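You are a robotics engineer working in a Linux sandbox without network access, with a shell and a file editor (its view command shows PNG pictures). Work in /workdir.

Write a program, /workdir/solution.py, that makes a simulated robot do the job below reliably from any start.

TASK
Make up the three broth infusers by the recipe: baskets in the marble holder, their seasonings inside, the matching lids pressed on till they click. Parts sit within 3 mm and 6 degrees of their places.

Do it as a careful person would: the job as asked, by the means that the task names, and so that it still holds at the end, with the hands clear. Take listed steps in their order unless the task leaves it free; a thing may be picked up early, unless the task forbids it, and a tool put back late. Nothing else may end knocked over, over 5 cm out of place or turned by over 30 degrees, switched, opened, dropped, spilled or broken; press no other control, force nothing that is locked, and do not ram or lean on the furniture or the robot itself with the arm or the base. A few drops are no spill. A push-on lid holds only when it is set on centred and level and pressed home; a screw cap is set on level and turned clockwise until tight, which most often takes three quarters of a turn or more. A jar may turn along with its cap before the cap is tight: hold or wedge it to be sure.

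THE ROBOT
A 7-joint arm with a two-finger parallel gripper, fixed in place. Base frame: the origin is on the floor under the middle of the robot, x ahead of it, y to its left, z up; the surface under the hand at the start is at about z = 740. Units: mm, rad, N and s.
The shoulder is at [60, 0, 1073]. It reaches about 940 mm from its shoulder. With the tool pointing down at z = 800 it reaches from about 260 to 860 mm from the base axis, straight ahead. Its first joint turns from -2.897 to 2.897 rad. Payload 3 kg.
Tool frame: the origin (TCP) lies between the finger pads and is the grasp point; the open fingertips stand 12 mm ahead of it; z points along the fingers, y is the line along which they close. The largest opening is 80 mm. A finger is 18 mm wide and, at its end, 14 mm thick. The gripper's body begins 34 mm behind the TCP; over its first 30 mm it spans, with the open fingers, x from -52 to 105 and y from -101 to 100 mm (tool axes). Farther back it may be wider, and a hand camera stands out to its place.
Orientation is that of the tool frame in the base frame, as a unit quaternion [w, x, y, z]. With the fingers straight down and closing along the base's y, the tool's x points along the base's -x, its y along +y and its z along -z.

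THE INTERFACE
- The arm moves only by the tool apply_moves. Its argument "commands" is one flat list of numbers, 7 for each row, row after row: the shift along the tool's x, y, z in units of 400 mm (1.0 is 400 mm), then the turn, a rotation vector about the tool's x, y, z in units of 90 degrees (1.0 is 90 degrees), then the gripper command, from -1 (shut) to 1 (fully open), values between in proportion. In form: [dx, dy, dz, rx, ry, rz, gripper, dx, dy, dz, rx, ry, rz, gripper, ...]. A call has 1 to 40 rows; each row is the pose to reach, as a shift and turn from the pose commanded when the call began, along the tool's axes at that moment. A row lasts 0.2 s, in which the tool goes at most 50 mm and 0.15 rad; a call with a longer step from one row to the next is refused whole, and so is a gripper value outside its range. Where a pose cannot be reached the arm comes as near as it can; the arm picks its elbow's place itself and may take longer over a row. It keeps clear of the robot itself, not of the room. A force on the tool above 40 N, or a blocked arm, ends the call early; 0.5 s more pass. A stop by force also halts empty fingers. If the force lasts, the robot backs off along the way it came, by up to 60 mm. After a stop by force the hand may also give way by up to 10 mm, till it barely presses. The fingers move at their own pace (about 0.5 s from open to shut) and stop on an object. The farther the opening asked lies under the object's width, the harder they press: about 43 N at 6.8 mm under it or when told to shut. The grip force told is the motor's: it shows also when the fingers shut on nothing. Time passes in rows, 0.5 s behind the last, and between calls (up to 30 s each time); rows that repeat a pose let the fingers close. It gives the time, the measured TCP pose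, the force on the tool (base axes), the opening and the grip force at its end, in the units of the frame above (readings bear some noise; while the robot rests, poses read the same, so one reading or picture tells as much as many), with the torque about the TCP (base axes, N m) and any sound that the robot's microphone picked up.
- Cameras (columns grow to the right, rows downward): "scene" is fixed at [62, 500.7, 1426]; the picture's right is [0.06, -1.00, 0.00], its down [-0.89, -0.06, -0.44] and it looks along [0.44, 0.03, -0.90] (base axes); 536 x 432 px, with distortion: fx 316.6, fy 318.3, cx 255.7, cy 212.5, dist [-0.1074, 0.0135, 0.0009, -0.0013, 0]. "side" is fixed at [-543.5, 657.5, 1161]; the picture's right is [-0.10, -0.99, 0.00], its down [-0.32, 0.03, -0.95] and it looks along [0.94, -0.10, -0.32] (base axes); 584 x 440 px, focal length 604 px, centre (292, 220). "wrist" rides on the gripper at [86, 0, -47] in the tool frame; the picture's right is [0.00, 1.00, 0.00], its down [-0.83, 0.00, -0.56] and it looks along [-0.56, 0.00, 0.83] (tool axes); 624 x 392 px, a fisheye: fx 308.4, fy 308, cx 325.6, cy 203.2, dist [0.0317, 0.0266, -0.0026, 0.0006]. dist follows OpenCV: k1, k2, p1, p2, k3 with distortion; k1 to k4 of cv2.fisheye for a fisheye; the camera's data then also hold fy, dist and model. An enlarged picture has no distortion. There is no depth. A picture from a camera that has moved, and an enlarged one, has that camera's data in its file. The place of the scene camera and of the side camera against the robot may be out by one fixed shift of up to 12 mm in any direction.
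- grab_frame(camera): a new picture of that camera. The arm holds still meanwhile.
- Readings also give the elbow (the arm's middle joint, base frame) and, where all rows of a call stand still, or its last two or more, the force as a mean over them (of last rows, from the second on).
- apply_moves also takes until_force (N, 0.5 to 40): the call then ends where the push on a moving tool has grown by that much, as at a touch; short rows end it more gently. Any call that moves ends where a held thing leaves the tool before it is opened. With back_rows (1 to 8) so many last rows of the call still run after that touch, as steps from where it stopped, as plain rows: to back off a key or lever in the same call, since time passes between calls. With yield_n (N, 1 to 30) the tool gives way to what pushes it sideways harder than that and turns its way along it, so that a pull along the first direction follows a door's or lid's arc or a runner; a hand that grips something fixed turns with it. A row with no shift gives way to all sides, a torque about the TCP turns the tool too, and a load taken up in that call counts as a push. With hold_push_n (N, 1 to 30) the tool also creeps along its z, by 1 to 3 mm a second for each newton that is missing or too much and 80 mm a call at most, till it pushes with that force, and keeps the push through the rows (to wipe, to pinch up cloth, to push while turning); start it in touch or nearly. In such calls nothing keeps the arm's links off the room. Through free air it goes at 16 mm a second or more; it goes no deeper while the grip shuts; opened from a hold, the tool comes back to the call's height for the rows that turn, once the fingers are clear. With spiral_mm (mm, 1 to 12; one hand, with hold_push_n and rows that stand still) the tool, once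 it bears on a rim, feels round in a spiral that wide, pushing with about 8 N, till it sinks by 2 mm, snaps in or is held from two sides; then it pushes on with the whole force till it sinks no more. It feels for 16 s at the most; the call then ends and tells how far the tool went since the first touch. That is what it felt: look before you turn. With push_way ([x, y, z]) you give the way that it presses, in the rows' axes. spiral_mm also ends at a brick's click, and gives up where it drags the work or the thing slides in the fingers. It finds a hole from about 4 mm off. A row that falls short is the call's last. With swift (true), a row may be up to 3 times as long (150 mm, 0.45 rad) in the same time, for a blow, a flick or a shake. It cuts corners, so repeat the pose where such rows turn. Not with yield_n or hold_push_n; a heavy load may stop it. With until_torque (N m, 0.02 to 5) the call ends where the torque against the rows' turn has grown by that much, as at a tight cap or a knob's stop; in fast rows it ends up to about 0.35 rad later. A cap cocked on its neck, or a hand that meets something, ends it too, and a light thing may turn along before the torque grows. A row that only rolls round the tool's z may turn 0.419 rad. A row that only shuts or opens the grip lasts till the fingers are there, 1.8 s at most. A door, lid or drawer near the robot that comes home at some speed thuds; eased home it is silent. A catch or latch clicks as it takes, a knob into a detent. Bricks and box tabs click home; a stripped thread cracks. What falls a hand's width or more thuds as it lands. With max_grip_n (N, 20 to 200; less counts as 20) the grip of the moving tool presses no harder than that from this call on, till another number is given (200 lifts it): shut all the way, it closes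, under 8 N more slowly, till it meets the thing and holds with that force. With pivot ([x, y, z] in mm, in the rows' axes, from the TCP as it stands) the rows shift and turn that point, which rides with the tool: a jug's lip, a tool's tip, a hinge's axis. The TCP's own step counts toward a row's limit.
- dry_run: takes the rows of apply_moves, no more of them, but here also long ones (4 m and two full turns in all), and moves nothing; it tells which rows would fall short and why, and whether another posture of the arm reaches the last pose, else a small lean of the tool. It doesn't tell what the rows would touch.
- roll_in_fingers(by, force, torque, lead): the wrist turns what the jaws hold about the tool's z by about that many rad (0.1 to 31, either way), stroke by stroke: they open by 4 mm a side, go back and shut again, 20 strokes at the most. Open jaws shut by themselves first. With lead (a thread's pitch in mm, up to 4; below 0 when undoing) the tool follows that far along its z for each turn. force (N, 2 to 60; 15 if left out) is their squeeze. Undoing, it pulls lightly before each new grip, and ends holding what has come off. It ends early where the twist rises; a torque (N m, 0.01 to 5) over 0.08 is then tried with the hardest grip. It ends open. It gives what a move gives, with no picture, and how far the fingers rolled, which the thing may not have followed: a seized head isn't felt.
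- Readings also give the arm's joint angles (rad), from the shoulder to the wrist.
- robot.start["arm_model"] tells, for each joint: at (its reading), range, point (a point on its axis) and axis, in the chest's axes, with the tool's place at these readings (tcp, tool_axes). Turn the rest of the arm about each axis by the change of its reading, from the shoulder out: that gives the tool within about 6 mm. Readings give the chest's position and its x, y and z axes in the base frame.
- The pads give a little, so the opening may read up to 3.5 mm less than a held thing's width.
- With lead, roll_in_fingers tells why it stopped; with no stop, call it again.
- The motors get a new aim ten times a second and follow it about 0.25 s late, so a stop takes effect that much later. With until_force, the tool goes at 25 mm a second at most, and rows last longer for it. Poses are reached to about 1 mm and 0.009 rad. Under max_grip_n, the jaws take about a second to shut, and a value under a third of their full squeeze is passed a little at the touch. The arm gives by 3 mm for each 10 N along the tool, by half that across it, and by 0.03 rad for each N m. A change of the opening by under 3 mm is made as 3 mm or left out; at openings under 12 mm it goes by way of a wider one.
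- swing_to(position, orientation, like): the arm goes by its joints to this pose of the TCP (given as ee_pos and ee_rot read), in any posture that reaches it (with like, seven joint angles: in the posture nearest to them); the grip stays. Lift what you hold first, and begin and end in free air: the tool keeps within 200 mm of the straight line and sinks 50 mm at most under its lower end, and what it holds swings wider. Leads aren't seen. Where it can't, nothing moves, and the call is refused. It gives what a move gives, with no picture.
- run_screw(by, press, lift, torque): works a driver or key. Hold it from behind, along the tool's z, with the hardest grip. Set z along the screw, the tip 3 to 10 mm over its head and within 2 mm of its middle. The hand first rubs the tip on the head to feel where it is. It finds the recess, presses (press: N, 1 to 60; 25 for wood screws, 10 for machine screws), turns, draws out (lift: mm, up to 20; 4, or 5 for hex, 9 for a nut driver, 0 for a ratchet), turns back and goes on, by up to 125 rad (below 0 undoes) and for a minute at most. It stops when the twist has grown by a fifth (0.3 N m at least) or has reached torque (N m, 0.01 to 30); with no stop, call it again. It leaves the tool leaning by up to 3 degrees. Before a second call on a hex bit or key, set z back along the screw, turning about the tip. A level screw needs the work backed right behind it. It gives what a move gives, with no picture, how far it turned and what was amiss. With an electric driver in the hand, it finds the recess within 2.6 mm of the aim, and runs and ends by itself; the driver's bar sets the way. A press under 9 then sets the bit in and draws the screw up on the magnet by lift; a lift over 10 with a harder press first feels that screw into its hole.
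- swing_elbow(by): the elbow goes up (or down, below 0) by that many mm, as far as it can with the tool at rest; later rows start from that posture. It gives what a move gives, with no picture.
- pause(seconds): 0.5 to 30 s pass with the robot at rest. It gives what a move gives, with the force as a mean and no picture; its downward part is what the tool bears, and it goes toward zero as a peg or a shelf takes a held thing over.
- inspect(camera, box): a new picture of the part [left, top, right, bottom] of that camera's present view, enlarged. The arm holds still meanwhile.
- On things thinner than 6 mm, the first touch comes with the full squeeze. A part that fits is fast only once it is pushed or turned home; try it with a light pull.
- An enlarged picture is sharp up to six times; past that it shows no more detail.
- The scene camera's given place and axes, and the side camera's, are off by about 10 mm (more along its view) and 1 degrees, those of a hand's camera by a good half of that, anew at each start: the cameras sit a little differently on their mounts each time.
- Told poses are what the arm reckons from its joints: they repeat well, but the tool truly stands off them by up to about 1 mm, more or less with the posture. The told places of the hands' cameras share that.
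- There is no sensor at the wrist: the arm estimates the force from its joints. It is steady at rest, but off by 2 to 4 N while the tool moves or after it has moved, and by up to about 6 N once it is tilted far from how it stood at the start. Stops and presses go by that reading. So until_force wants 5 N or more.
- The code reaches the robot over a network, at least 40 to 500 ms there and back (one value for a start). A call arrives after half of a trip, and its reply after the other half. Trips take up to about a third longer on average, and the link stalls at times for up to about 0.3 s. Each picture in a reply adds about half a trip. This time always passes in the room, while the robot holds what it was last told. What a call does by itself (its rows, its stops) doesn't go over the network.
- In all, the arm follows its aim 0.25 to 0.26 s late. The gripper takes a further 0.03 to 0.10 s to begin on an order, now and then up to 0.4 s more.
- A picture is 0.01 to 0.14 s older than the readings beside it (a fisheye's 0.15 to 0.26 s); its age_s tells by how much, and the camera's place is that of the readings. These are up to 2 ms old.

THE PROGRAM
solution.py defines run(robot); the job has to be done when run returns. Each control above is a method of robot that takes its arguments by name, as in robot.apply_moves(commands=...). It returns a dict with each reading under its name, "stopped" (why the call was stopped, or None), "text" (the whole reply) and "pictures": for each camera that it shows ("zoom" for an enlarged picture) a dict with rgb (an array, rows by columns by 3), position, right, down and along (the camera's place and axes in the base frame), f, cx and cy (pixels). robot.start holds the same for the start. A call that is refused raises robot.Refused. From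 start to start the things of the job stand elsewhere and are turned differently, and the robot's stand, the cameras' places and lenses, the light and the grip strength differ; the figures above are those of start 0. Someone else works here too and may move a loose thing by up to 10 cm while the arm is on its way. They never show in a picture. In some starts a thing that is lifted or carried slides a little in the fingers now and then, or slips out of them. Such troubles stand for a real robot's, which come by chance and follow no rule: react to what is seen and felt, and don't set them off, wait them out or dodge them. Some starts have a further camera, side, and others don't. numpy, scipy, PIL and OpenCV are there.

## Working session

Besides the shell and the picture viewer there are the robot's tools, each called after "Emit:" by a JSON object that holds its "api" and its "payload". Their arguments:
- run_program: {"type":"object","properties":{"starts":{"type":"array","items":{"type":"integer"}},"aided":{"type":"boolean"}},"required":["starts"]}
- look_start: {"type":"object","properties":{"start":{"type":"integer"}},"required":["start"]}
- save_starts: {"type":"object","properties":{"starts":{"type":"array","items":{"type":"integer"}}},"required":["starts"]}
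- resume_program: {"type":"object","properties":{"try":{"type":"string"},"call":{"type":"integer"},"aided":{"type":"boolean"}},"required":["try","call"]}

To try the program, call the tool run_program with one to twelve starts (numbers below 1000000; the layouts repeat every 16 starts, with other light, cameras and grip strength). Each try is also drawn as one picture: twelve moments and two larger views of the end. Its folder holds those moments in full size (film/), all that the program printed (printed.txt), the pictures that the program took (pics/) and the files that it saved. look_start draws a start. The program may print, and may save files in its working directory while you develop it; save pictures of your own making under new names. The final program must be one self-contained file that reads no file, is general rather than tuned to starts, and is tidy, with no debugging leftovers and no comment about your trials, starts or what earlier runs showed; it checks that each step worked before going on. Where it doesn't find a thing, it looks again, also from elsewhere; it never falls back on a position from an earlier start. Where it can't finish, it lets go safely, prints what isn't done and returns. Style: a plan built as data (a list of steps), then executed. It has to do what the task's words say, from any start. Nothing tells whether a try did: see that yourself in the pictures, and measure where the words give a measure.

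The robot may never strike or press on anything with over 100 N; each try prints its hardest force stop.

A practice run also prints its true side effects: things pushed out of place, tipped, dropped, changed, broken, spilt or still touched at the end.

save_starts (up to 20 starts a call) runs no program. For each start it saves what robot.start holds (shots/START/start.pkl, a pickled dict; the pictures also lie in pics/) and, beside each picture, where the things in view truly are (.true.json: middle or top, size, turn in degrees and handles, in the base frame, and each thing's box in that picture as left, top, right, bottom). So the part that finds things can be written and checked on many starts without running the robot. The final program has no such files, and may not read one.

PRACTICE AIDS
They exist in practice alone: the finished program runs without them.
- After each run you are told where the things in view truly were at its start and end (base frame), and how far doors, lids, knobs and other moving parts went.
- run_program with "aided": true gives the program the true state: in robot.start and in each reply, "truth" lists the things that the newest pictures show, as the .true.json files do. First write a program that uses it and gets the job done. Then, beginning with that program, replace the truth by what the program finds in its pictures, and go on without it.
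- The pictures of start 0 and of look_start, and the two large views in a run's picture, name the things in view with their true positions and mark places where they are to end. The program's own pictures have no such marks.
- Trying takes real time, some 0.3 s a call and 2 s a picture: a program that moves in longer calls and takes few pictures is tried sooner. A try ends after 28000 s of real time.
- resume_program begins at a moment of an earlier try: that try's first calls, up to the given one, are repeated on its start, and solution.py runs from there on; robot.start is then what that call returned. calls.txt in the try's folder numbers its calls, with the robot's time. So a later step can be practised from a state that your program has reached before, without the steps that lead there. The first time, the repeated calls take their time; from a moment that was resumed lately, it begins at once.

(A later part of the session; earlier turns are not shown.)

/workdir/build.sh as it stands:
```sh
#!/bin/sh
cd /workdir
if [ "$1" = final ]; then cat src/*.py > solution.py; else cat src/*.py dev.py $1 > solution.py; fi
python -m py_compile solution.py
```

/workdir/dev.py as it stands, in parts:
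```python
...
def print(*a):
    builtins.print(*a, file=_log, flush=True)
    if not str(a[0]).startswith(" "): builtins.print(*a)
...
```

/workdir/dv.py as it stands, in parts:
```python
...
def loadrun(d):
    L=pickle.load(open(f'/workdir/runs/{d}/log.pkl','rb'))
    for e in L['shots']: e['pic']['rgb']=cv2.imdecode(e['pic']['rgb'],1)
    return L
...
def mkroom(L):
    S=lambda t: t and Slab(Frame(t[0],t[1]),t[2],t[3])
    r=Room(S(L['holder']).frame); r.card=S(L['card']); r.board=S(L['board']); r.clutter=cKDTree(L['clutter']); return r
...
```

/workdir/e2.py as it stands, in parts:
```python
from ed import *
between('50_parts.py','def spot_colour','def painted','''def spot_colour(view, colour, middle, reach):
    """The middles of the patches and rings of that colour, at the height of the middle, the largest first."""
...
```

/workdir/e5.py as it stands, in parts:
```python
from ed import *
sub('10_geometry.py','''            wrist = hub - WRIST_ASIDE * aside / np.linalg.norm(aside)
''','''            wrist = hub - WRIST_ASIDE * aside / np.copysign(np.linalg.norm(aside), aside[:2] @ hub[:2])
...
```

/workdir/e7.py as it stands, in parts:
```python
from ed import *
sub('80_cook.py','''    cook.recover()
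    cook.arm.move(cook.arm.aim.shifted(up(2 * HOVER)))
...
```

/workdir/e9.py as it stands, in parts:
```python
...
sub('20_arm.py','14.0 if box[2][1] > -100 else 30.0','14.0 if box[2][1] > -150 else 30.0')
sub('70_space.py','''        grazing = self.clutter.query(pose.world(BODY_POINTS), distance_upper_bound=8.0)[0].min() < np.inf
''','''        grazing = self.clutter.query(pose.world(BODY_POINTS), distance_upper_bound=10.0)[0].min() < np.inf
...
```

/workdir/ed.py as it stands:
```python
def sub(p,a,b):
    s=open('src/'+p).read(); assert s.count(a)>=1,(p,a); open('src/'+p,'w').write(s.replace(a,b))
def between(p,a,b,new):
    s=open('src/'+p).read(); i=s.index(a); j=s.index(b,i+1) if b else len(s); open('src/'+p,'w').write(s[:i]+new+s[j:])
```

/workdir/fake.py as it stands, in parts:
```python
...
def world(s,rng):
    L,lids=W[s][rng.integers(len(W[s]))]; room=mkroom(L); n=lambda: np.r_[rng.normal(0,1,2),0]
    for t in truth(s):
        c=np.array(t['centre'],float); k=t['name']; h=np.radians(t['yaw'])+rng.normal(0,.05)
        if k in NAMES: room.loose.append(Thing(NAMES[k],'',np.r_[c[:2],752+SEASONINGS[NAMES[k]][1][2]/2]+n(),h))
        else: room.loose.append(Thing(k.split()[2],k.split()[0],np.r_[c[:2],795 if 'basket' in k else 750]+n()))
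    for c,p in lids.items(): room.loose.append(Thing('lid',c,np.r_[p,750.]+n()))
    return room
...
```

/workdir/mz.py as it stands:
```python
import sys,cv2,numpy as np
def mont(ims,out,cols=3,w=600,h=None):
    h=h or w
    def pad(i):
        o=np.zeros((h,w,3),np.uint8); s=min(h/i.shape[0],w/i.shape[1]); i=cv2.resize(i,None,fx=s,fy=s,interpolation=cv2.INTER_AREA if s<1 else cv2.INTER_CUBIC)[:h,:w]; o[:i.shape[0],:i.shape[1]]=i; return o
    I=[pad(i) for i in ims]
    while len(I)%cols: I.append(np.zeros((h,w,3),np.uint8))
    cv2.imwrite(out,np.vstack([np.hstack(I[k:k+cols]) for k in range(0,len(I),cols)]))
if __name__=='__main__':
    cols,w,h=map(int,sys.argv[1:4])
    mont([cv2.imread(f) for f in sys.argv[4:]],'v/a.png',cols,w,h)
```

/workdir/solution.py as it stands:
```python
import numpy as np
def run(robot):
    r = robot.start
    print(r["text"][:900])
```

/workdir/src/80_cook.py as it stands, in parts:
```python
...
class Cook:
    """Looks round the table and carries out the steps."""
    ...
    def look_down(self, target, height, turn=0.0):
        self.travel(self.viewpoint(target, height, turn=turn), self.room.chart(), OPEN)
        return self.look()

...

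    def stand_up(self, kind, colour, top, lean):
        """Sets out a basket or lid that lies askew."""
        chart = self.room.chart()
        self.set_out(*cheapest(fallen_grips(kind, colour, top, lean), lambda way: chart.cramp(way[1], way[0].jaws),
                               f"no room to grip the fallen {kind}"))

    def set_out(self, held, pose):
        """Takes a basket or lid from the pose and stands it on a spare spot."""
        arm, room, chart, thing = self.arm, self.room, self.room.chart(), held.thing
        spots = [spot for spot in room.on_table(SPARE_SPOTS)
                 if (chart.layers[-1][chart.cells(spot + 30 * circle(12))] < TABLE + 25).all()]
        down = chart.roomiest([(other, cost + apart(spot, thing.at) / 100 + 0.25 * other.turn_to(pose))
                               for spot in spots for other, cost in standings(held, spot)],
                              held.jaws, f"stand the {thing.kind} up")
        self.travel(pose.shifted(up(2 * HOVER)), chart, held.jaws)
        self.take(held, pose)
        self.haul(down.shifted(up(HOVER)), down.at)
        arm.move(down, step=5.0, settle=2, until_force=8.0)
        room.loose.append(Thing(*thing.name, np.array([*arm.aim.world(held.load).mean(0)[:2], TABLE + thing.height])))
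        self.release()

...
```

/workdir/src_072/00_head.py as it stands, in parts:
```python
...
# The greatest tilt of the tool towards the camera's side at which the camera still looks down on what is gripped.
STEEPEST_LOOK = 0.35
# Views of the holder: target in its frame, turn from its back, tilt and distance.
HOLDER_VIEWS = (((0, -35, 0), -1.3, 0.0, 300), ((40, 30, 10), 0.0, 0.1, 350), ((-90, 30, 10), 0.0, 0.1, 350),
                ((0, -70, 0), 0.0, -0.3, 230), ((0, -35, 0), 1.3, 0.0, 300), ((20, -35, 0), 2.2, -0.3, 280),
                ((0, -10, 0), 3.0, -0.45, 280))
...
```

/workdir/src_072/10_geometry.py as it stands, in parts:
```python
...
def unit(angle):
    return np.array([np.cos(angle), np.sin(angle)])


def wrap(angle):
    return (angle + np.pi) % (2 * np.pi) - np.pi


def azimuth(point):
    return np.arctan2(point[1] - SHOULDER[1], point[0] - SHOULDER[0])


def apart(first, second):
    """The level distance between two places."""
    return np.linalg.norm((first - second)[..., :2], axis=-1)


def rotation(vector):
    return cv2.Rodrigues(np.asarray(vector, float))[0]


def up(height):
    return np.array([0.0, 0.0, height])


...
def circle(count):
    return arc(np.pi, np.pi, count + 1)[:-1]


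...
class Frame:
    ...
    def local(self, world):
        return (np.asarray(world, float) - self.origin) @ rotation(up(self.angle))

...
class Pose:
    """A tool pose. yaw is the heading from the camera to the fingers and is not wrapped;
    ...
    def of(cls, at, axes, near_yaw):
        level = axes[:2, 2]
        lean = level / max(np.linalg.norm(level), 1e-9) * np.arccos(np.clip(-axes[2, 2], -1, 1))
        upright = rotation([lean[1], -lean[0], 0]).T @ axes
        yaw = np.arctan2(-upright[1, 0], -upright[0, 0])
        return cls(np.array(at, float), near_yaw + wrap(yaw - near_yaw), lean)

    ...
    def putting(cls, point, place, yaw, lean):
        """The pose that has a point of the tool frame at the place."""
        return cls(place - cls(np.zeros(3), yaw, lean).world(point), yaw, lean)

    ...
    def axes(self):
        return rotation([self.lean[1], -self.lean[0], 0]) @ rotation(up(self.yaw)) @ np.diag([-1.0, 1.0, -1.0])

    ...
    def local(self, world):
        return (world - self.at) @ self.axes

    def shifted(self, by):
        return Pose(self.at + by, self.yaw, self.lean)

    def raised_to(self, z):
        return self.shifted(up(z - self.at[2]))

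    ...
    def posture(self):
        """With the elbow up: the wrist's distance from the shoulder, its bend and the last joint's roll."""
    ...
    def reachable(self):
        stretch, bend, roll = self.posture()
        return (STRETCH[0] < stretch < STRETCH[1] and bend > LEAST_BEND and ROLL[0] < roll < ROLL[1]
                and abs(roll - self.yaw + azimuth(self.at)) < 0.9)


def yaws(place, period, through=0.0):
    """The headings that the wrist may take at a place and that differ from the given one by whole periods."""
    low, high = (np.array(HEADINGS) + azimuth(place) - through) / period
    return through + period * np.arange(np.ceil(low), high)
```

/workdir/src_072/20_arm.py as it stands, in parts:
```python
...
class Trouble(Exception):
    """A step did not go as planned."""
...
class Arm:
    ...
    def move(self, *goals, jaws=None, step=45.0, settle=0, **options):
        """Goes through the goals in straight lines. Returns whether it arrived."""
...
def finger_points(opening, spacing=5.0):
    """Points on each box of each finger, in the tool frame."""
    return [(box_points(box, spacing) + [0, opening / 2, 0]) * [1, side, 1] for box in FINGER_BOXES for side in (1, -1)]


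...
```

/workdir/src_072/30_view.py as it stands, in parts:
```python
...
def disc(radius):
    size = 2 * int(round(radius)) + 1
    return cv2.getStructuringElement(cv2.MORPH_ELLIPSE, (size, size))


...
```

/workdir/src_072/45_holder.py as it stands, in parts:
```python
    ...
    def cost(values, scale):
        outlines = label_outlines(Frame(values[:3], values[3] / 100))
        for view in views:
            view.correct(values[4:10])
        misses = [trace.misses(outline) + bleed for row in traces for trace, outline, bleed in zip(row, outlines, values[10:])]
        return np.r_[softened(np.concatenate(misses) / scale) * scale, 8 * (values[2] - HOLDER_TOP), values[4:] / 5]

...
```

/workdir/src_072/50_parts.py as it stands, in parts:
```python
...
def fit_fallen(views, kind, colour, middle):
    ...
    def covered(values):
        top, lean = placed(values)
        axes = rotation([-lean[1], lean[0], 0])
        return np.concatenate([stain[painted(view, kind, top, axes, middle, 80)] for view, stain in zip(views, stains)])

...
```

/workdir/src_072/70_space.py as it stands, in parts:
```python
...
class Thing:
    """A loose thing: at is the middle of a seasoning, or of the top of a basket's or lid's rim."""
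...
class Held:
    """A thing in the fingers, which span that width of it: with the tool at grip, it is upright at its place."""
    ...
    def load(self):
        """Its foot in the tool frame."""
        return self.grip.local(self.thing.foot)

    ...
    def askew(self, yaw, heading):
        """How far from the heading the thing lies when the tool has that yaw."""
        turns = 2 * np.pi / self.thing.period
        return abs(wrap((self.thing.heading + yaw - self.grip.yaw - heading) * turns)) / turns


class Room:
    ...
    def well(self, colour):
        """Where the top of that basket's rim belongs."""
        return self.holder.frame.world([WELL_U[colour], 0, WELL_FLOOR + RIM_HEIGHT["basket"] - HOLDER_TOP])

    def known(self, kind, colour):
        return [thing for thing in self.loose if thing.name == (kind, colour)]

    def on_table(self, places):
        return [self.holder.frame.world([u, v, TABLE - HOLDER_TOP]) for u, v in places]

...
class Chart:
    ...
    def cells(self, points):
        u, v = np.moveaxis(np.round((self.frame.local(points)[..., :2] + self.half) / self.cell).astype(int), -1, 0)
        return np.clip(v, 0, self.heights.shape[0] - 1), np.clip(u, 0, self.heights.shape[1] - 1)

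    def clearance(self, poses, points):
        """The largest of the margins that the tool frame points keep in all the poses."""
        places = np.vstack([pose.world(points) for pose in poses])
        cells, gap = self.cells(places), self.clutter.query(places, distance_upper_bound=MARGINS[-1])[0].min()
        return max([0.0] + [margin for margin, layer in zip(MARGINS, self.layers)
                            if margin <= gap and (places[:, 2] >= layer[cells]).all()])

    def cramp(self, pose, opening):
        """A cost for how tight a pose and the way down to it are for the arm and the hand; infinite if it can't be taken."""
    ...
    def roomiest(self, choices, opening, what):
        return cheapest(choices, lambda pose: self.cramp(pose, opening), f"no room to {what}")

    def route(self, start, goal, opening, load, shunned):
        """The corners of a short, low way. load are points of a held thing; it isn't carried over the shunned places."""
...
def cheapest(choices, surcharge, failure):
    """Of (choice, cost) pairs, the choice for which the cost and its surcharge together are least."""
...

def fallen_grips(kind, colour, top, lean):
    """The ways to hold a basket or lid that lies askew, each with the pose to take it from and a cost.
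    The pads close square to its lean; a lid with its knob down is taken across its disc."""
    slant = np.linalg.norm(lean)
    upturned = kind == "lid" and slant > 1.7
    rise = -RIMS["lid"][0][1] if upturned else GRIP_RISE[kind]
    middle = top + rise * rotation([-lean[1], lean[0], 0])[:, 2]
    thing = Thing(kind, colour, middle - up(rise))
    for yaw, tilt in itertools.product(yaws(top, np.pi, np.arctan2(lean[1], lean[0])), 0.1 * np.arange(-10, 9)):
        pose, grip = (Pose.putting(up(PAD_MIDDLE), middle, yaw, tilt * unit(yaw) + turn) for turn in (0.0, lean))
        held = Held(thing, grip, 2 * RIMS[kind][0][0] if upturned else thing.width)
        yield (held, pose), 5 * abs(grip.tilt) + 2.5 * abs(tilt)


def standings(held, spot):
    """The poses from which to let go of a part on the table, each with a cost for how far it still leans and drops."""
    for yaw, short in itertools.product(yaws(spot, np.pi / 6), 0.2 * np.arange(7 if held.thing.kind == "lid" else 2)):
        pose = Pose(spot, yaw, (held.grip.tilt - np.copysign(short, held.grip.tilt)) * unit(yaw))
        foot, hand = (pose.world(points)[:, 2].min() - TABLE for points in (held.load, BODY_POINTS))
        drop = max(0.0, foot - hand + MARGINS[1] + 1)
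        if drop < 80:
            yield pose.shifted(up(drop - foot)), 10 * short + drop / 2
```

```bash
cd /workdir && sed -n 255,320p runs/073_start306/calls.txt | sed 's/ s apply_moves/m/; s/ s grab_frame/ LOOK/' | tr '\n' ';'; echo; sed -n 250,300p runs/073_start307/calls.txt | sed 's/ s apply_moves/m/; s/ s grab_frame/ LOOK/' | tr '\n' ';'
```

```text
255 539.8m;256 541.4m;257 543.9m;258 545.3m;259 546.7m;260 547.7m;261 550.0m;262 550.3 LOOK;263 553.6m;264 553.9 LOOK;265 556.4m;266 556.6 LOOK;267 559.5m;268 559.8 LOOK;269 566.1m;270 571.1m;271 572.3m;272 574.1m;273 577.2m;274 580.4m;275 581.8m;276 583.3m;277 586.0m;278 586.3 LOOK;279 588.5m;280 591.6m;281 592.9m;282 594.5m;283 599.2m;284 599.5 LOOK;285 601.9m;286 603.8m;287 606.0m;288 607.2m;289 608.5m;290 609.7m;291 610.9m;292 612.5m;293 614.0m;294 616.9m;295 617.2 LOOK;296 623.1m;297 623.4 LOOK;298 625.5m;299 628.7m;300 629.9m;301 631.5m;302 636.6m;303 636.9 LOOK;304 640.3m;305 642.1m;306 644.2m;307 661.6m;308 662.9m;309 664.1m;310 665.3m;311 666.5m;312 668.3m;313 669.7m;314 673.5m;315 673.8 LOOK;316 675.0m;317 676.2m;
250 473.4m;251 476.4m;252 477.4m;253 478.8m;254 482.7m;255 482.8 LOOK;256 484.8m;257 486.4m;258 488.6m;259 489.6m;260 490.6m;261 491.6m;262 492.6m;263 493.8m;264 494.8m;265 496.0m;266 498.6m;267 498.7 LOOK;268 503.3m;269 503.4 LOOK;270 505.2m;271 508.0m;272 509.0m;273 510.4m;274 515.8m;275 515.9 LOOK;276 518.6m;277 520.1m;278 522.2m;279 530.4m;280 531.4m;281 532.4m;282 533.4m;283 534.4m;284 535.4m;285 536.8m;286 538.4m;287 539.6m;288 542.0m;289 542.1 LOOK;290 542.9m;291 543.9m;
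```

Emit:
{"api": "resume_program", "payload": {"try": "073_start306", "call": 316}}

```text
start 306: the program ran to its end; ended at 670 s after 0 calls; force stops 0; side effects: none; picture: runs/075_start306/film.png
truly, at the start (base frame, mm): yellow infuser basket middle [723.0, -107.0, 767.0], turned -96.0 degrees; bouillon cube middle [765.0, 444.0, 759.0], turned -120.0 degrees; ginger chunk middle [694.0, 398.0, 760.0], turned -107.0 degrees; lime chunk middle [623.0, 351.0, 761.0], turned -94.0 degrees; spring onion chunk middle [589.0, 481.0, 760.0], turned -81.0 degrees; red infuser basket middle [917.0, -81.0, 767.0], turned -112.0 degrees; bouillon cube middle [752.0, 385.0, 759.0], turned -118.0 degrees; small peeled clove middle [647.0, 468.0, 760.0], turned -105.0 degrees; lemongrass chunk middle [564.0, 364.0, 759.0], turned -92.0 degrees; red cherry pepper middle [681.0, 339.0, 760.0], turned -79.0 degrees; green infuser basket middle [528.0, -55.0, 767.0], turned -95.0 degrees; bouillon cube middle [740.0, 326.0, 759.0], turned -116.0 degrees; carrot chunk middle [635.0, 410.0, 759.0], turned -103.0 degrees; mushroom cap middle [576.0, 422.0, 760.0], turned -90.0 degrees; small shallot middle [706.0, 456.0, 760.0], turned -127.0 degrees; yellow infuser lid middle [888.0, -169.0, 755.0], turned -87.0 degrees
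truly, at the end (base frame, mm): yellow infuser basket middle [726.0, 202.0, 777.0], turned -96.0 degrees; bouillon cube middle [733.0, 193.0, 761.0], turned -84.0 degrees; ginger chunk middle [729.0, 187.0, 776.0], turned 169.0 degrees; lime chunk middle [734.0, 214.0, 760.0], turned -77.0 degrees; spring onion chunk middle [709.0, 195.0, 764.0], turned -83.0 degrees; red infuser basket middle [726.0, 111.0, 777.0], turned -127.0 degrees; bouillon cube middle [734.0, 103.0, 761.0], turned -97.0 degrees; small peeled clove middle [743.0, 118.0, 766.0], turned 148.0 degrees; lemongrass chunk middle [711.0, 121.0, 765.0], turned 128.0 degrees; red cherry pepper middle [728.0, 123.0, 763.0], turned 105.0 degrees; green infuser basket middle [727.0, 18.0, 777.0], turned -91.0 degrees; bouillon cube middle [733.0, 9.0, 761.0], turned -99.0 degrees; carrot chunk middle [732.0, 31.0, 765.0], turned -149.0 degrees; mushroom cap middle [716.0, 7.0, 764.0], turned 22.0 degrees; small shallot middle [713.0, 30.0, 761.0], turned -122.0 degrees; yellow infuser lid middle [888.0, -169.0, 755.0], turned -87.0 degrees
time: 670.1
ee_pos: [732.1, 381.2, 843.8]
ee_rot: [0.109, 0.714, -0.678, 0.132]
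wrist_force: [-1.1, -1.6, -3.5]
mean force: [-1.09, -1.55, -3.42]
torque: [0.1, -0.23, 0.03]
opening: 80.0
grasp_force: 0.1
joint angles: [0.504, 1.253, 0.236, 0.644, -0.532, 1.449, -0.906]
elbow: [335.0, 173.9, 1096.0]
joints allow a turn about the tool's z of: [3.142, -2.793]
chest position: [-0.0, 0.0, 1073.1]
chest axes: [[1.0, 0.0, 0.0], [0.0, 1.0, 0.0], [0.0, 0.0, 1.0]]
```

```bash
cd /workdir && cp solution_072.txt solution.py
cat > t70.py <<'E'
"""offline: share of lying baskets that can be gripped"""
from fake import *
import sys
def lying(room, rng, chart):
    """random lying basket that touches nothing but may lie close"""
    while True:
        p = rng.uniform()
        u, v = (rng.uniform(-20, 300), rng.uniform(40, 200)) if p < 0.6 else (rng.uniform(-140, 300), rng.uniform(-160, 40))
        h = rng.uniform(0, 2*np.pi); mid = room.holder.frame.world([u, v, TABLE + 29 - HOLDER_TOP])
        ax = np.r_[unit(h), 0]; side = np.r_[unit(h + np.pi/2), 0]
        P = np.array([mid + a*ax + 28*(np.cos(b)*side + up(np.sin(b))) for a in np.linspace(-27, 27, 7) for b in np.linspace(-np.pi, 0, 13)])
        gap = (P[:, 2] - chart.heights[chart.cells(P)])
        if gap.min() >= -1 and apart(mid, SHOULDER) < 850:
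            near = (P[:, 2] < chart.layers[2][chart.cells(P)]) & (chart.layers[2][chart.cells(P)] > TABLE + 14)
            if near.any() or rng.uniform() < 0.15:
                return mid + 27.5*ax, 1.55*unit(h), (u, v, h)
if __name__ == '__main__':
    seed, n = map(int, sys.argv[1:3]); out = []
    for s in sorted(W):
        rng = np.random.default_rng([seed, s]); room = world(s, rng)
        for c in ('green', 'red'): room.loose.remove(room.known('basket', c)[0])
        room.baskets['green'] = Thing('basket', 'green', room.well('green'))
        chart = room.chart(); res = ''
        for k in range(n):
            top, lean, (u, v, h) = lying(room, rng, chart)
            try:
                held, pose = cheapest(fallen_grips('basket', 'red', top, lean), lambda way: chart.cramp(way[1], way[0].jaws), 'x')
                r = 'e' if held.width < 57 else 'n'
                try: chart.route(Pose(np.array([400., 400, 1000]), 0.8), pose.shifted(up(2*HOVER)), held.jaws, np.zeros((0, 3)), ())
                except NoRoom: r = 'R'
            except NoRoom: r = '-'
            res += r; c = room.card.frame.local(top - 27.5*np.r_[unit(h), 0])
            out.append((s, r, round(c[0]), round(c[1]), round(np.degrees(wrap(h - room.card.frame.angle))), round(u), round(v)))
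        print(s, res, flush=True)
    print({r: sum(o[1] == r for o in out) for r in 'neR-'})
    pickle.dump(out, open('t70.pkl', 'wb'))
E
time python t70.py 0 12
```

```text
0 --nnn--n--n-
1 ---n---n--nn
2 --nnn-----nn
3 nn-n-nnn-nn-
4 n-nn-n-n-nnn
5 nn---n---n--
6 -nnn--nnnnnn
7 -n-nnn-nn--n
8 nnnnnn--n---
9 ------n--nn-
10 -nn-nnn-n-nn
11 nnn--n----n-
12 nnnnn---n-n-
13 nnn--n-n-nnn
14 n-nnn--nnn--
15 nnnn-----nn-
{'n': 101, 'e': 0, 'R': 0, '-': 91}
real	0m8.553s
user	0m8.463s
sys	0m0.173s
```

```bash
cd /workdir && md5sum solution.py solution_072.txt && diff -rq src src_072; python - <<'E'
from ed import *
sub('70_space.py','''def standings(held, spot):''','''def endwise_grips(colour, top, lean):
    """Like fallen_grips for a basket on its side that is taken by its rim and its bottom, and stays on its side."""
    slant, radius, length = np.linalg.norm(lean), RIMS["basket"][0][0], RIM_HEIGHT["basket"]
    middle = top - length / 2 * rotation([-lean[1], lean[0], 0])[:, 2]
    thing, slope = Thing("basket", colour, middle + up(length - radius)), (np.pi / 2 - slant) * lean / slant
    for twist, tilt in itertools.product(0.15 * np.arange(-1, 2), 0.1 * np.arange(-10, 11)):
        for yaw in yaws(top, np.pi, np.arctan2(lean[1], lean[0]) + np.pi / 2 + twist):
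            grip, pose = (Pose.putting(up(PAD_MIDDLE + radius - 7), middle, yaw, tilt * unit(yaw) + turn)
                          for turn in (0.0, slope))
            yield (Held(thing, grip, length), pose), 2.5 * abs(tilt) + 20 * abs(twist)


def standings(held, spot):''')
s=open('t70.py').read()
s=s.replace("cheapest(fallen_grips('basket', 'red', top, lean),","cheapest([*fallen_grips('basket', 'red', top, lean), *((w, c+100) for w, c in endwise_grips('red', top, lean))],")
open('t70.py','w').write(s)
E
time python t70.py 0 12; python - <<'E'
import pickle
o=pickle.load(open('/workdir/t70.pkl','rb'))
print([x for x in o if x[1] in '-R'])
E
```

```text
0a465ac4f97bd03f4b01643e2260b1eb  solution.py
0a465ac4f97bd03f4b01643e2260b1eb  solution_072.txt
0 eennneen-ene
1 eeenee-neenn
2 eennneeeeenn
3 nnen-nnnenne
4 nennenenennn
5 nne-enee-nee
6 ennn-ennnnnn
7 enennnenneen
8 nnnnnneeneee
9 --eeeeneenne
10 ennennnenenn
11 nnne-n-ee-n-
12 nnnnneeenene
13 nnneenenennn
14 nennn-ennnee
15 nnnneeeeenn-
{'n': 101, 'e': 77, 'R': 0, '-': 14}
[(0, '-', 16, -70, -59, 168, 60), (1, '-', 40, 16, 81, 188, 179), (3, '-', 51, 54, 133, 155, 118), (5, '-', 15, -87, -93, 175, 48), (5, '-', 82, 16, 90, 236, 155), (6, '-', 33, 44, 6, 118, 115), (9, '-', 50, 46, 131, 113, 102), (9, '-', 63, 92, 162, 130, 147), (11, '-', 69, 27, -48, 157, 114), (11, '-', 89, 57, -105, 175, 144), (11, '-', 34, 51, -4, 120, 135), (11, '-', 51, 79, 144, 136, 164), (14, '-', -99, -32, -108, 63, 90), (15, '-', 42, 50, 126, 143, 176)]
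real	0m14.513s
user	0m14.453s
sys	0m0.198s
```

```bash
cd /workdir
python - <<'E'
from ed import *
between('70_space.py','def fallen_grips(','def endwise_grips(','''def fallen_grips(kind, colour, top, lean):
    """The ways to hold a basket or lid that lies askew, each with the pose to take it from and a cost.
    The pads close square to its axis, if they can also to its lean; a lid with its knob down is taken across its disc."""
    upturned = kind == "lid" and np.linalg.norm(lean) > 1.7
    rise, axis = -RIMS["lid"][0][1] if upturned else GRIP_RISE[kind], leaning(lean)[:, 2]
    middle = top + rise * axis
    thing = Thing(kind, colour, middle - up(rise))
    for yaw, tilt in itertools.product(yaws(top, np.pi, np.arctan2(lean[1], lean[0])), 0.1 * np.arange(-10, 9)):
        pose, grip = (Pose.putting(up(PAD_MIDDLE), middle, yaw, tilt * unit(yaw) + turn) for turn in (0.0, lean))
        held = Held(thing, grip, 2 * RIMS[kind][0][0] if upturned else thing.width)
        for roll in 0.2 * np.arange(-7, 8):
            yield (held, pose.turned(roll * axis, middle)), 5 * abs(grip.tilt) + 2.5 * abs(tilt) + 15 * abs(roll)


''')
sub('70_space.py','middle = top - length / 2 * rotation([-lean[1], lean[0], 0])[:, 2]','middle = top - length / 2 * leaning(lean)[:, 2]')
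sub('50_parts.py','axes = rotation([-lean[1], lean[0], 0])','axes = leaning(lean)')
sub('10_geometry.py','''def up(height):''','''def leaning(lean):
    """The rotation that tips what is upright in a level direction, by as much as that vector is long."""
    return rotation([-lean[1], lean[0], 0])


def up(height):''')
sub('10_geometry.py','upright = rotation([lean[1], -lean[0], 0]).T @ axes','upright = leaning(lean) @ axes')
sub('10_geometry.py','return rotation([self.lean[1], -self.lean[0], 0]) @ rotation(up(self.yaw))','return leaning(-self.lean) @ rotation(up(self.yaw))')
sub('10_geometry.py','''    def raised_to(self, z):''','''    def turned(self, vector, pivot):
        return Pose.of(pivot + rotation(vector) @ (self.at - pivot), rotation(vector) @ self.axes, self.yaw)

    def raised_to(self, z):''')
E
time python t70.py 0 12; python - <<'E'
import pickle
o=pickle.load(open('/workdir/t70.pkl','rb'))
print([x for x in o if x[1] in '-R'])
E
```

```text
0 eennnenn-ene
1 eeenee-nnenn
2 eennneeeeenn
3 nnen-nnnenne
4 nennenenennn
5 nne-enee-nee
6 nnnnnennnnnn
7 enennnenneen
8 nnnnnnennene
9 -nneeeneenne
10 ennennnennnn
11 nnne-n-eenn-
12 nnnnnnnenene
13 nnnnennnennn
14 nennnnennnee
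15 nnnneeeennn-
{'n': 117, 'e': 65, 'R': 0, '-': 10}
[(0, '-', 16, -70, -59, 168, 60), (1, '-', 40, 16, 81, 188, 179), (3, '-', 51, 54, 133, 155, 118), (5, '-', 15, -87, -93, 175, 48), (5, '-', 82, 16, 90, 236, 155), (9, '-', 50, 46, 131, 113, 102), (11, '-', 69, 27, -48, 157, 114), (11, '-', 89, 57, -105, 175, 144), (11, '-', 51, 79, 144, 136, 164), (15, '-', 42, 50, 126, 143, 176)]
real	0m37.435s
user	0m37.065s
sys	0m0.221s
```

```bash
cd /workdir && python - <<'E'
from ed import *
sub('70_space.py','''        for roll in 0.2 * np.arange(-7, 8):
            yield (held, pose.turned(roll * axis, middle)), 5 * abs(grip.tilt) + 2.5 * abs(tilt) + 15 * abs(roll)
''','''        for roll in 0.2 * np.arange(-7, 8):
            rolled = pose.turned(roll * axis, middle)
            if abs(rolled.skew) < 0.45:
                yield (held, rolled), 5 * abs(grip.tilt) + 2.5 * abs(tilt) + 10 * abs(roll) + 30 * abs(rolled.skew)
''')
sub('70_space.py','''            yield (Held(thing, grip, length), pose), 2.5 * abs(tilt) + 20 * abs(twist)''','''            yield (Held(thing, grip, length), pose), 18 + 2.5 * abs(tilt) + 20 * abs(twist)''')
between('80_cook.py','    def stand_up(','    def set_out(','''    def stand_up(self, kind, colour, top, lean):
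        """Sets out a basket or lid that lies askew. A basket in a tight spot may first be laid down in the open."""
        chart, ways = self.room.chart(), list(fallen_grips(kind, colour, top, lean))
        if kind == "basket" and np.linalg.norm(lean) > 1.0:
            ways += endwise_grips(colour, top, lean)
        self.set_out(*cheapest(ways, lambda way: chart.cramp(way[1], way[0].jaws), f"no room to grip the fallen {kind}"))

''')
s=open('t70.py').read()
s=s.replace("((w, c+100) for w, c in endwise_grips('red', top, lean))","endwise_grips('red', top, lean)")
open('t70.py','w').write(s)
E
cat > t71.py <<'E'
"""offline: whole recovery of a lying basket with the kinematic arm: end grip, lay down, regrip, stand"""
from t70 import *
seed, n = map(int, sys.argv[1:3]); tally = {}
for s in sorted(W):
    rng = np.random.default_rng([seed, s]); res = []
    for k in range(n):
        room = world(s, rng)
        for c in ('green', 'red'): room.loose.remove(room.known('basket', c)[0])
        room.baskets['green'] = Thing('basket', 'green', room.well('green'))
        top, lean, (u, v, h) = lying(room, rng, room.chart()); c = F(room); r = ''
        log = {}
        def take(held, pose): log['a'] = (held, pose); Cook.take(c, held, pose)
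        def release(): log['b'] = c.arm.aim; F.release(c)
        c.take, c.release = take, release
        try:
            for _ in range(3):
                c.look_down(top, 210)
                c.stand_up('basket', 'red', top, lean)
                held, pose = log['a']
                if held.width > 57: r += 'n'; break
                r += 'e'; room.loose.pop()
                ax = log['b'].axes @ pose.axes.T @ leaning(lean)[:, 2]; top = log['b'].world(pose.local(top)); lean = 1.55 * ax[:2] / np.linalg.norm(ax[:2])
        except Trouble as t: r += '-' + str(t)[:22].replace(' ', '_')
        res.append(r); tally[r] = tally.get(r, 0) + 1
    print(s, *res, flush=True)
print(tally)
E
time python t71.py 0 8
```

```text
0 en n en n -no_room_to_stand_the_b en en en
1 en en n n en en en en
2 en n n n n n n en
3 n en n -no_room_to_grip_the_fa n n en n
4 n n n en n n n n
5 n en n n en -no_room_to_stand_the_b n en
6 en en n n en n n en
7 en n -no_room_to_grip_the_fa n en n n n
8 n n n n n n n en
9 -no_room_to_grip_the_fa en en n en -no_room_to_grip_the_fa n n
10 en n n en en en n n
11 n n n n n en en n
12 n en n n n n n n
13 n en en n n n n n
14 n n n n n en en n
15 n en en n en n n n
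{'en': 43, 'n': 79, '-no_room_to_stand_the_b': 2, '-no_room_to_grip_the_fa': 4}
real	2m42.045s
user	2m38.603s
sys	0m3.267s
```

```bash
cd /workdir && cat > t72.py <<'E'
from t70 import *
for s in (0, 5):
    room = world(s, np.random.default_rng(0)); chart = room.chart()
    spots = [spot for spot in room.on_table(SPARE_SPOTS) if (chart.layers[-1][chart.cells(spot + 30 * circle(12))] < TABLE + 25).all()]
    print(s, len(spots))
    for kind in ('basket', 'lid'):
      out = []
      for tilt in np.arange(-2.0, 2.1, 0.2):
        th = Thing(kind, 'red', np.array([500., 200, 795])); held = Held(th, Pose.putting(up(3), th.at + up(GRIP_RISE[kind]), 0.3, tilt*unit(0.3)), th.width)
        ch = [(p, c) for spot in spots for p, c in standings(held, spot)]
        try: p = chart.roomiest(ch, held.jaws, ''); out.append(f"{tilt:.1f}:{[c for q, c in ch if q is p][0]:.0f}")
        except NoRoom: out.append(f"{tilt:.1f}:-")
      print(kind, *out)
E
python t72.py
```

```text
0 7
basket -2.0:38 -1.8:12 -1.6:2 -1.4:1 -1.2:0 -1.0:0 -0.8:0 -0.6:0 -0.4:0 -0.2:0 -0.0:0 0.2:0 0.4:0 0.6:0 0.8:2 1.0:2 1.2:12 1.4:22 1.6:31 1.8:38 2.0:-
lid -2.0:9 -1.8:8 -1.6:6 -1.4:4 -1.2:2 -1.0:2 -0.8:0 -0.6:0 -0.4:0 -0.2:0 -0.0:0 0.2:0 0.4:0 0.6:2 0.8:2 1.0:4 1.2:6 1.4:8 1.6:10 1.8:12 2.0:19
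5 8
basket -2.0:38 -1.8:12 -1.6:2 -1.4:1 -1.2:0 -1.0:0 -0.8:0 -0.6:0 -0.4:0 -0.2:0 -0.0:0 0.2:0 0.4:0 0.6:0 0.8:2 1.0:2 1.2:12 1.4:22 1.6:31 1.8:38 2.0:-
lid -2.0:9 -1.8:8 -1.6:6 -1.4:4 -1.2:2 -1.0:2 -0.8:0 -0.6:0 -0.4:0 -0.2:0 -0.0:0 0.2:0 0.4:0 0.6:2 0.8:2 1.0:4 1.2:6 1.4:8 1.6:10 1.8:12 2.0:19
```

```bash
cd /workdir && python - <<'E'
from ed import *
sub('00_head.py','''STEEPEST_LOOK = 0.35
''','''STEEPEST_LOOK = 0.35
# The tilts of the tool between which it can stand a part on the table; a lid may be let go leaning.
STANDING_TILTS = {"basket": (-1.5, 1.0), "lid": (-np.pi, np.pi)}
''')
sub('70_space.py','''        for roll in 0.2 * np.arange(-7, 8):
            rolled''','''        for roll in 0.2 * np.arange(-7, 8) if least <= grip.tilt <= most else ():
            rolled''')
sub('70_space.py','''    thing = Thing(kind, colour, middle - up(rise))
''','''    thing, (least, most) = Thing(kind, colour, middle - up(rise)), STANDING_TILTS[kind]
''')
E
sed -n '/^def fallen_grips/,$p' src/70_space.py; time python t71.py 0 8
```

```text
def fallen_grips(kind, colour, top, lean):
    """The ways to hold a basket or lid that lies askew, each with the pose to take it from and a cost.
    The pads close square to its axis, if they can also to its lean; a lid with its knob down is taken across its disc."""
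    upturned = kind == "lid" and np.linalg.norm(lean) > 1.7
    rise, axis = -RIMS["lid"][0][1] if upturned else GRIP_RISE[kind], leaning(lean)[:, 2]
    middle = top + rise * axis
    thing, (least, most) = Thing(kind, colour, middle - up(rise)), STANDING_TILTS[kind]
    for yaw, tilt in itertools.product(yaws(top, np.pi, np.arctan2(lean[1], lean[0])), 0.1 * np.arange(-10, 9)):
        pose, grip = (Pose.putting(up(PAD_MIDDLE), middle, yaw, tilt * unit(yaw) + turn) for turn in (0.0, lean))
        held = Held(thing, grip, 2 * RIMS[kind][0][0] if upturned else thing.width)
        for roll in 0.2 * np.arange(-7, 8) if least <= grip.tilt <= most else ():
            rolled = pose.turned(roll * axis, middle)
            if abs(rolled.skew) < 0.45:
                yield (held, rolled), 5 * abs(grip.tilt) + 2.5 * abs(tilt) + 10 * abs(roll) + 30 * abs(rolled.skew)


def endwise_grips(colour, top, lean):
    """Like fallen_grips for a basket on its side that is taken by its rim and its bottom, and stays on its side."""
    slant, radius, length = np.linalg.norm(lean), RIMS["basket"][0][0], RIM_HEIGHT["basket"]
    middle = top - length / 2 * leaning(lean)[:, 2]
    thing, slope = Thing("basket", colour, middle + up(length - radius)), (np.pi / 2 - slant) * lean / slant
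    for twist, tilt in itertools.product(0.15 * np.arange(-1, 2), 0.1 * np.arange(-10, 11)):
        for yaw in yaws(top, np.pi, np.arctan2(lean[1], lean[0]) + np.pi / 2 + twist):
            grip, pose = (Pose.putting(up(PAD_MIDDLE + radius - 7), middle, yaw, tilt * unit(yaw) + turn)
                          for turn in (0.0, slope))
            yield (Held(thing, grip, length), pose), 18 + 2.5 * abs(tilt) + 20 * abs(twist)


def standings(held, spot):
    """The poses from which to let go of a part on the table, each with a cost for how far it still leans and drops."""
    for yaw, short in itertools.product(yaws(spot, np.pi / 6), 0.2 * np.arange(7 if held.thing.kind == "lid" else 2)):
        pose = Pose(spot, yaw, (held.grip.tilt - np.copysign(short, held.grip.tilt)) * unit(yaw))
        foot, hand = (pose.world(points)[:, 2].min() - TABLE for points in (held.load, BODY_POINTS))
        drop = max(0.0, foot - hand + MARGINS[1] + 1)
        if drop < 80:
            yield pose.shifted(up(drop - foot)), 10 * short + drop / 2


0 en n en n en en en en
1 en en n n en en en en
2 en n -no_room_to_grip_the_fa n n en n en
3 n en n -no_room_to_grip_the_fa n n en en
4 n en n en en en n en
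5 n en -no_room_to_grip_the_fa n en -no_room_to_grip_the_fa n en
6 en en -no_room_to_grip_the_fa n en n en en
7 en n -no_room_to_grip_the_fa en en n en n
8 n n n n en n n en
9 -no_room_to_grip_the_fa en en en en -no_room_to_grip_the_fa n n
10 en n en en en en n n
11 n n n n n en en n
12 n en en n n en n n
13 n en en en n en en n
14 n n en en n en en n
15 n en en n en n n n
{'en': 63, 'n': 57, '-no_room_to_grip_the_fa': 8}
real	3m3.969s
user	3m2.732s
sys	0m1.322s
```

```bash
cd /workdir && python - <<'E'
from ed import *
between('70_space.py','def endwise_grips(','def standings(','''def lying_grips(colour, top, lean):
    """Like fallen_grips for a basket on its side that is to stay on its side: across its middle, or by its ends."""
    slant, radius, length = np.linalg.norm(lean), RIMS["basket"][0][0], RIM_HEIGHT["basket"]
    middle = top - length / 2 * leaning(lean)[:, 2]
    thing, slope = Thing("basket", colour, middle + up(length - radius)), (np.pi / 2 - slant) * lean / slant
    for turn, rise, width in ((0.0, 5.0, 2 * STEEL_RADIUS["basket"]), (np.pi / 2, radius - 7, length)):
        for twist, tilt in itertools.product(0.15 * np.arange(-1, 2), 0.1 * np.arange(-10, 11)):
            for yaw in yaws(top, np.pi, np.arctan2(lean[1], lean[0]) + turn + twist):
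                grip, pose = (Pose.putting(up(PAD_MIDDLE + rise), middle, yaw, tilt * unit(yaw) + more)
                              for more in (0.0, slope))
                yield (Held(thing, grip, width), pose), 18 + 2.5 * abs(tilt) + 20 * abs(twist)


''')
sub('80_cook.py','endwise_grips','lying_grips')
for f in ('t70.py','t71.py'):
    s=open(f).read().replace('endwise_grips','lying_grips').replace("if held.width > 57: r += 'n'; break\n                r += 'e';","if held.width > 57: r += 'n'; break\n                r += 'e' if held.width < 55.5 else 'a';"); open(f,'w').write(s)
E
nproc; time python t71.py 0 8
```

```text
2
0 an n en n an en en en
1 en an n n en en en en
2 en n an n n an n en
3 n en n an n n en en
4 n en n en an en n en
5 n en an n en an n en
6 en en an n en n en en
7 en n an an en n en n
8 n n n n en n n an
9 -no_room_to_grip_the_fa en en en en -no_room_to_grip_the_fa n n
10 an n an en en en n n
11 n n n n n en en n
12 n an an n n an n n
13 n en en en n an en n
14 n n an an n en en n
15 n en an n en n n n
{'an': 22, 'n': 57, 'en': 47, '-no_room_to_grip_the_fa': 2}
real	3m4.668s
user	3m1.130s
sys	0m3.386s
```

```bash
cd /workdir
cat > x12.py <<'E'
# ---- experiment: green basket already seated; no food
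PLAN = [s for s in PLAN if s.action == "seat"]
_seat = Cook.seat
def _xseat(c, step):
    if step.colour == "green": c.taken = True; return
    _seat(c, step)
Cook.seat = _xseat
E
cat > x13.py <<'E'
# ---- experiment: each basket and lid is let go once somewhere on its way; no food
import os
_rng = np.random.default_rng(int.from_bytes(os.urandom(4), "little"))
PLAN = [s for s in PLAN if s.action != "add"]
_haul, _dropped = Cook.haul, set()
def _xhaul(c, goal, place):
    t = c.held.thing
    if t.name in _dropped: return _haul(c, goal, place)
    _dropped.add(t.name); robot = c.arm.robot; info = []
    class Proxy:
        swing_elbow = staticmethod(robot.swing_elbow)
        def apply_moves(self, commands, **o):
            rows = np.array(commands).reshape(-1, 7); k = _rng.integers(max(1, len(rows) - 3))
            rows = rows[:k + 4]; rows[k:, 6] = min(1.0, rows[0, 6] + (t.width + 10) / 40); info.append((k, len(commands) // 7))
            r = robot.apply_moves(commands=[float(v) for v in rows.ravel()], **o)
            return {**r, "stopped": "dropped"}
    c.arm.robot = Proxy()
    try: _haul(c, goal, place)
    except NoRoom: raise
    except Trouble: pass
    finally: c.arm.robot = robot
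    c.arm.move(c.arm.aim, jaws=0.0)
    raise Trouble(f"dropped {info} {c.room.holder.frame.local(c.arm.aim.at).round()}")
Cook.haul = _xhaul
E
./build.sh x12.py
```

```text
(no output)
```

Emit:
{"api": "resume_program", "payload": {"try": "073_start309", "call": 50}}

```text
start 309: the program ran to its end; ended at 283 s after 88 calls; force stops 0; side effects: none; picture: runs/076_start309/film.png
truly, at the start (base frame, mm): yellow infuser basket middle [561.0, 446.0, 767.0], turned -43.0 degrees; bouillon cube middle [186.0, 835.0, 759.0], turned -59.0 degrees; ginger chunk middle [192.0, 750.0, 760.0], turned -46.0 degrees; lime chunk middle [198.0, 666.0, 761.0], turned -33.0 degrees; spring onion chunk middle [68.0, 699.0, 760.0], turned -20.0 degrees; red infuser basket middle [651.0, 503.0, 767.0], turned -19.0 degrees; bouillon cube middle [231.0, 796.0, 759.0], turned -57.0 degrees; small peeled clove middle [108.0, 744.0, 760.0], turned -44.0 degrees; lemongrass chunk middle [159.0, 620.0, 759.0], turned -31.0 degrees; red cherry pepper middle [238.0, 711.0, 760.0], turned -18.0 degrees; green infuser basket middle [454.0, 385.0, 767.0], turned -16.0 degrees; bouillon cube middle [277.0, 756.0, 759.0], turned -55.0 degrees; carrot chunk middle [153.0, 705.0, 759.0], turned -42.0 degrees; mushroom cap middle [114.0, 660.0, 760.0], turned -29.0 degrees; small shallot middle [147.0, 789.0, 760.0], turned -66.0 degrees; yellow infuser lid middle [775.0, 513.0, 755.0], turned -64.0 degrees
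truly, at the end (base frame, mm): yellow infuser basket middle [561.0, 446.0, 767.0], turned -43.0 degrees; bouillon cube middle [186.0, 835.0, 759.0], turned -59.0 degrees; ginger chunk middle [192.0, 750.0, 760.0], turned -46.0 degrees; lime chunk middle [198.0, 666.0, 761.0], turned -33.0 degrees; spring onion chunk middle [68.0, 699.0, 760.0], turned -20.0 degrees; red infuser basket middle [603.0, 565.0, 769.0], turned 38.0 degrees; bouillon cube middle [231.0, 796.0, 759.0], turned -57.0 degrees; small peeled clove middle [108.0, 744.0, 760.0], turned -44.0 degrees; lemongrass chunk middle [159.0, 620.0, 759.0], turned -31.0 degrees; red cherry pepper middle [238.0, 711.0, 760.0], turned -18.0 degrees; green infuser basket middle [500.0, 527.0, 777.0], turned -17.0 degrees; bouillon cube middle [277.0, 756.0, 759.0], turned -55.0 degrees; carrot chunk middle [153.0, 705.0, 759.0], turned -42.0 degrees; mushroom cap middle [114.0, 660.0, 760.0], turned -29.0 degrees; small shallot middle [147.0, 789.0, 760.0], turned -66.0 degrees; yellow infuser lid middle [775.0, 513.0, 755.0], turned -64.0 degrees
Could not seat the basket of the red infuser: no room to grip the fallen basket.
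Could not seat the basket of the red infuser: no room to grip the fallen basket.
Could not seat the basket of the red infuser: no room to grip the fallen basket.
Could not seat the basket of the red infuser: no room to grip the fallen basket.
Could not seat the basket of the red infuser: no room to grip the fallen basket.
Not done: seat the basket of the red infuser.
Not done: seat the basket of the yellow infuser.
```

```bash
cd /workdir && grep -E "fallen|notice|==" runs/076_start309/log.txt | cut -c1-220 | head -24; cat > t73.py <<'E'
from dv import *
import re
L = loadrun('076_start309'); room = mkroom(L)
room.baskets['green'] = Thing('basket', 'green', room.well('green'))
room.loose = [Thing('basket', 'yellow', np.array([561., 446, 795]))]
m = re.search(r'fallen \[(.*?)\] \[(.*?)\]', open('runs/076_start309/log.txt').read())
top, lean = (np.array(g.split(), float) for g in m.groups()); chart = room.chart()
mid = top - 27.5 * leaning(lean)[:, 2]
print('mid', mid, 'card', room.card.frame.local(mid), 'holder', room.holder.frame.local(mid), 'r', apart(mid, SHOULDER), 'heading vs card', np.degrees(wrap(np.arctan2(lean[1], lean[0]) - room.card.frame.angle)), 'az', azimuth(mid))
for (held, pose), cost in lying_grips('red', top, lean):
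    if held.width > 55.5: continue
    poses = [pose.shifted(up(r)) for r in np.linspace(0, HOVER, 5)]
    if cost < 20.5: print(f"{pose.yaw - azimuth(mid):.2f} t{pose.tilt:.1f}", np.round(pose.posture(), 2), poses[0].reachable(), poses[-1].reachable(), chart.clearance(poses, BODY_POINTS), chart.clearance(poses, np.vstack(finger_points(held.jaws))))
E
python t73.py
```

```text
   notice + yellowbasket@561,447,795/0.0 | - | = | x
   notice + | - | = yellowbasket@561,447,795/0.0 | x
   notice + | - | = | x
   notice + | - | = | x
   notice + | - | = yellowbasket@562,447,795/0.0 | x
   notice + | - | = | x
   notice + | - | = | x
   notice + | - | = | x
  == seat the basket of the green infuser cpu 23
  == seat the basket of the red infuser cpu 23
   notice + | - | = yellowbasket@562,447,795/0.0 | x
   fallen [549.1 277.  752.4] [-0.55 -1.01] 0.95
Could not seat the basket of the red infuser: no room to grip the fallen basket.
   notice + | - | = yellowbasket@561,447,795/0.0 | x
   fallen [548.9 277.8 750.6] [-0.68 -0.95] 0.96
Could not seat the basket of the red infuser: no room to grip the fallen basket.
   notice + | - | = yellowbasket@562,447,795/0.0 | x
   fallen [549.  278.3 752.2] [-0.69 -0.95] 0.95
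Could not seat the basket of the red infuser: no room to grip the fallen basket.
   notice + | - | = yellowbasket@561,446,795/0.0 | x
   fallen [549.1 277.2 752.7] [-0.57 -0.99] 0.95
Could not seat the basket of the red infuser: no room to grip the fallen basket.
   notice + | - | = yellowbasket@561,446,795/0.0 | x
   fallen [548.8 277.6 752.4] [-0.64 -1.03] 0.95
mid [561.1  299.04 741.17] card [ 126.8  -257.98    1.11] holder [ 295.06 -118.39  -28.89] r 583.5526023113312 heading vs card -76.79910659915775 az 0.5380420439656065
-1.04 t-0.9 [711.02   1.95  -0.84] True True 0.0 0.0
2.10 t-0.9 [562.63   1.15   0.98] False False 0.0 0.0
-1.04 t-0.8 [697.16   1.8   -0.83] True True 0.0 0.0
2.10 t-0.8 [561.09   1.09   1.06] False False 0.0 0.0
-1.04 t-0.7 [682.99   1.68  -0.84] True True 0.0 0.0
2.10 t-0.7 [560.5    1.04   1.16] False True 0.0 0.0
-1.04 t-0.6 [668.74   1.57  -0.87] True True 0.0 0.0
2.10 t-0.6 [560.94   1.     1.25] True True 0.0 0.0
-1.04 t-0.5 [654.61   1.46  -0.9 ] True True 0.0 0.0
2.10 t-0.5 [562.52   0.97   1.36] True True 0.0 0.0
-1.04 t-0.4 [640.77   1.36  -0.95] True True 1.5 0.0
2.10 t-0.4 [565.4    0.96   1.47] True True 0.0 0.0
-1.04 t-0.3 [627.42   1.27  -1.  ] True True 6.0 0.0
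2.10 t-0.3 [569.76   0.96   1.59] True True 0.0 0.0
-1.04 t-0.2 [614.77   1.19  -1.07] True True 6.0 0.0
2.10 t-0.2 [575.73   0.98   1.7 ] True True 6.0 0.0
-1.04 t-0.1 [603.06   1.12  -1.15] True True 6.0 0.0
2.10 t-0.1 [583.34   1.01   1.8 ] True True 6.0 0.0
-1.04 t0.0 [592.51   1.06  -1.24] True True 12.0 0.0
2.10 t-0.0 [592.51   1.06   1.9 ] True True 12.0 0.0
-1.04 t0.1 [583.34   1.01  -1.34] True True 6.0 0.0
2.10 t0.1 [603.06   1.12   1.99] True True 6.0 0.0
-1.04 t0.2 [575.73   0.98  -1.44] True True 6.0 0.0
2.10 t0.2 [614.77   1.19   2.07] True True 6.0 0.0
-1.04 t0.3 [569.76   0.96  -1.56] True True 0.0 0.0
2.10 t0.3 [627.42   1.27   2.14] True True 6.0 0.0
-1.04 t0.4 [565.4    0.96  -1.67] True True 0.0 0.0
2.10 t0.4 [640.77   1.36   2.19] True True 1.5 0.0
-1.04 t0.5 [562.52   0.97  -1.78] True True 0.0 0.0
2.10 t0.5 [654.61   1.46   2.24] True True 0.0 0.0
-1.04 t0.6 [560.94   1.    -1.89] True True 0.0 0.0
2.10 t0.6 [668.74   1.57   2.28] True True 0.0 0.0
-1.04 t0.7 [560.5    1.04  -1.99] False True 0.0 0.0
2.10 t0.7 [682.99   1.68   2.3 ] True True 0.0 0.0
-1.04 t0.8 [561.09   1.09  -2.08] False False 0.0 0.0
2.10 t0.8 [697.16   1.8    2.31] True True 0.0 0.0
-1.04 t0.9 [562.63   1.15  -2.16] False False 0.0 0.0
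2.10 t0.9 [711.02   1.95   2.31] True True 0.0 0.0
```

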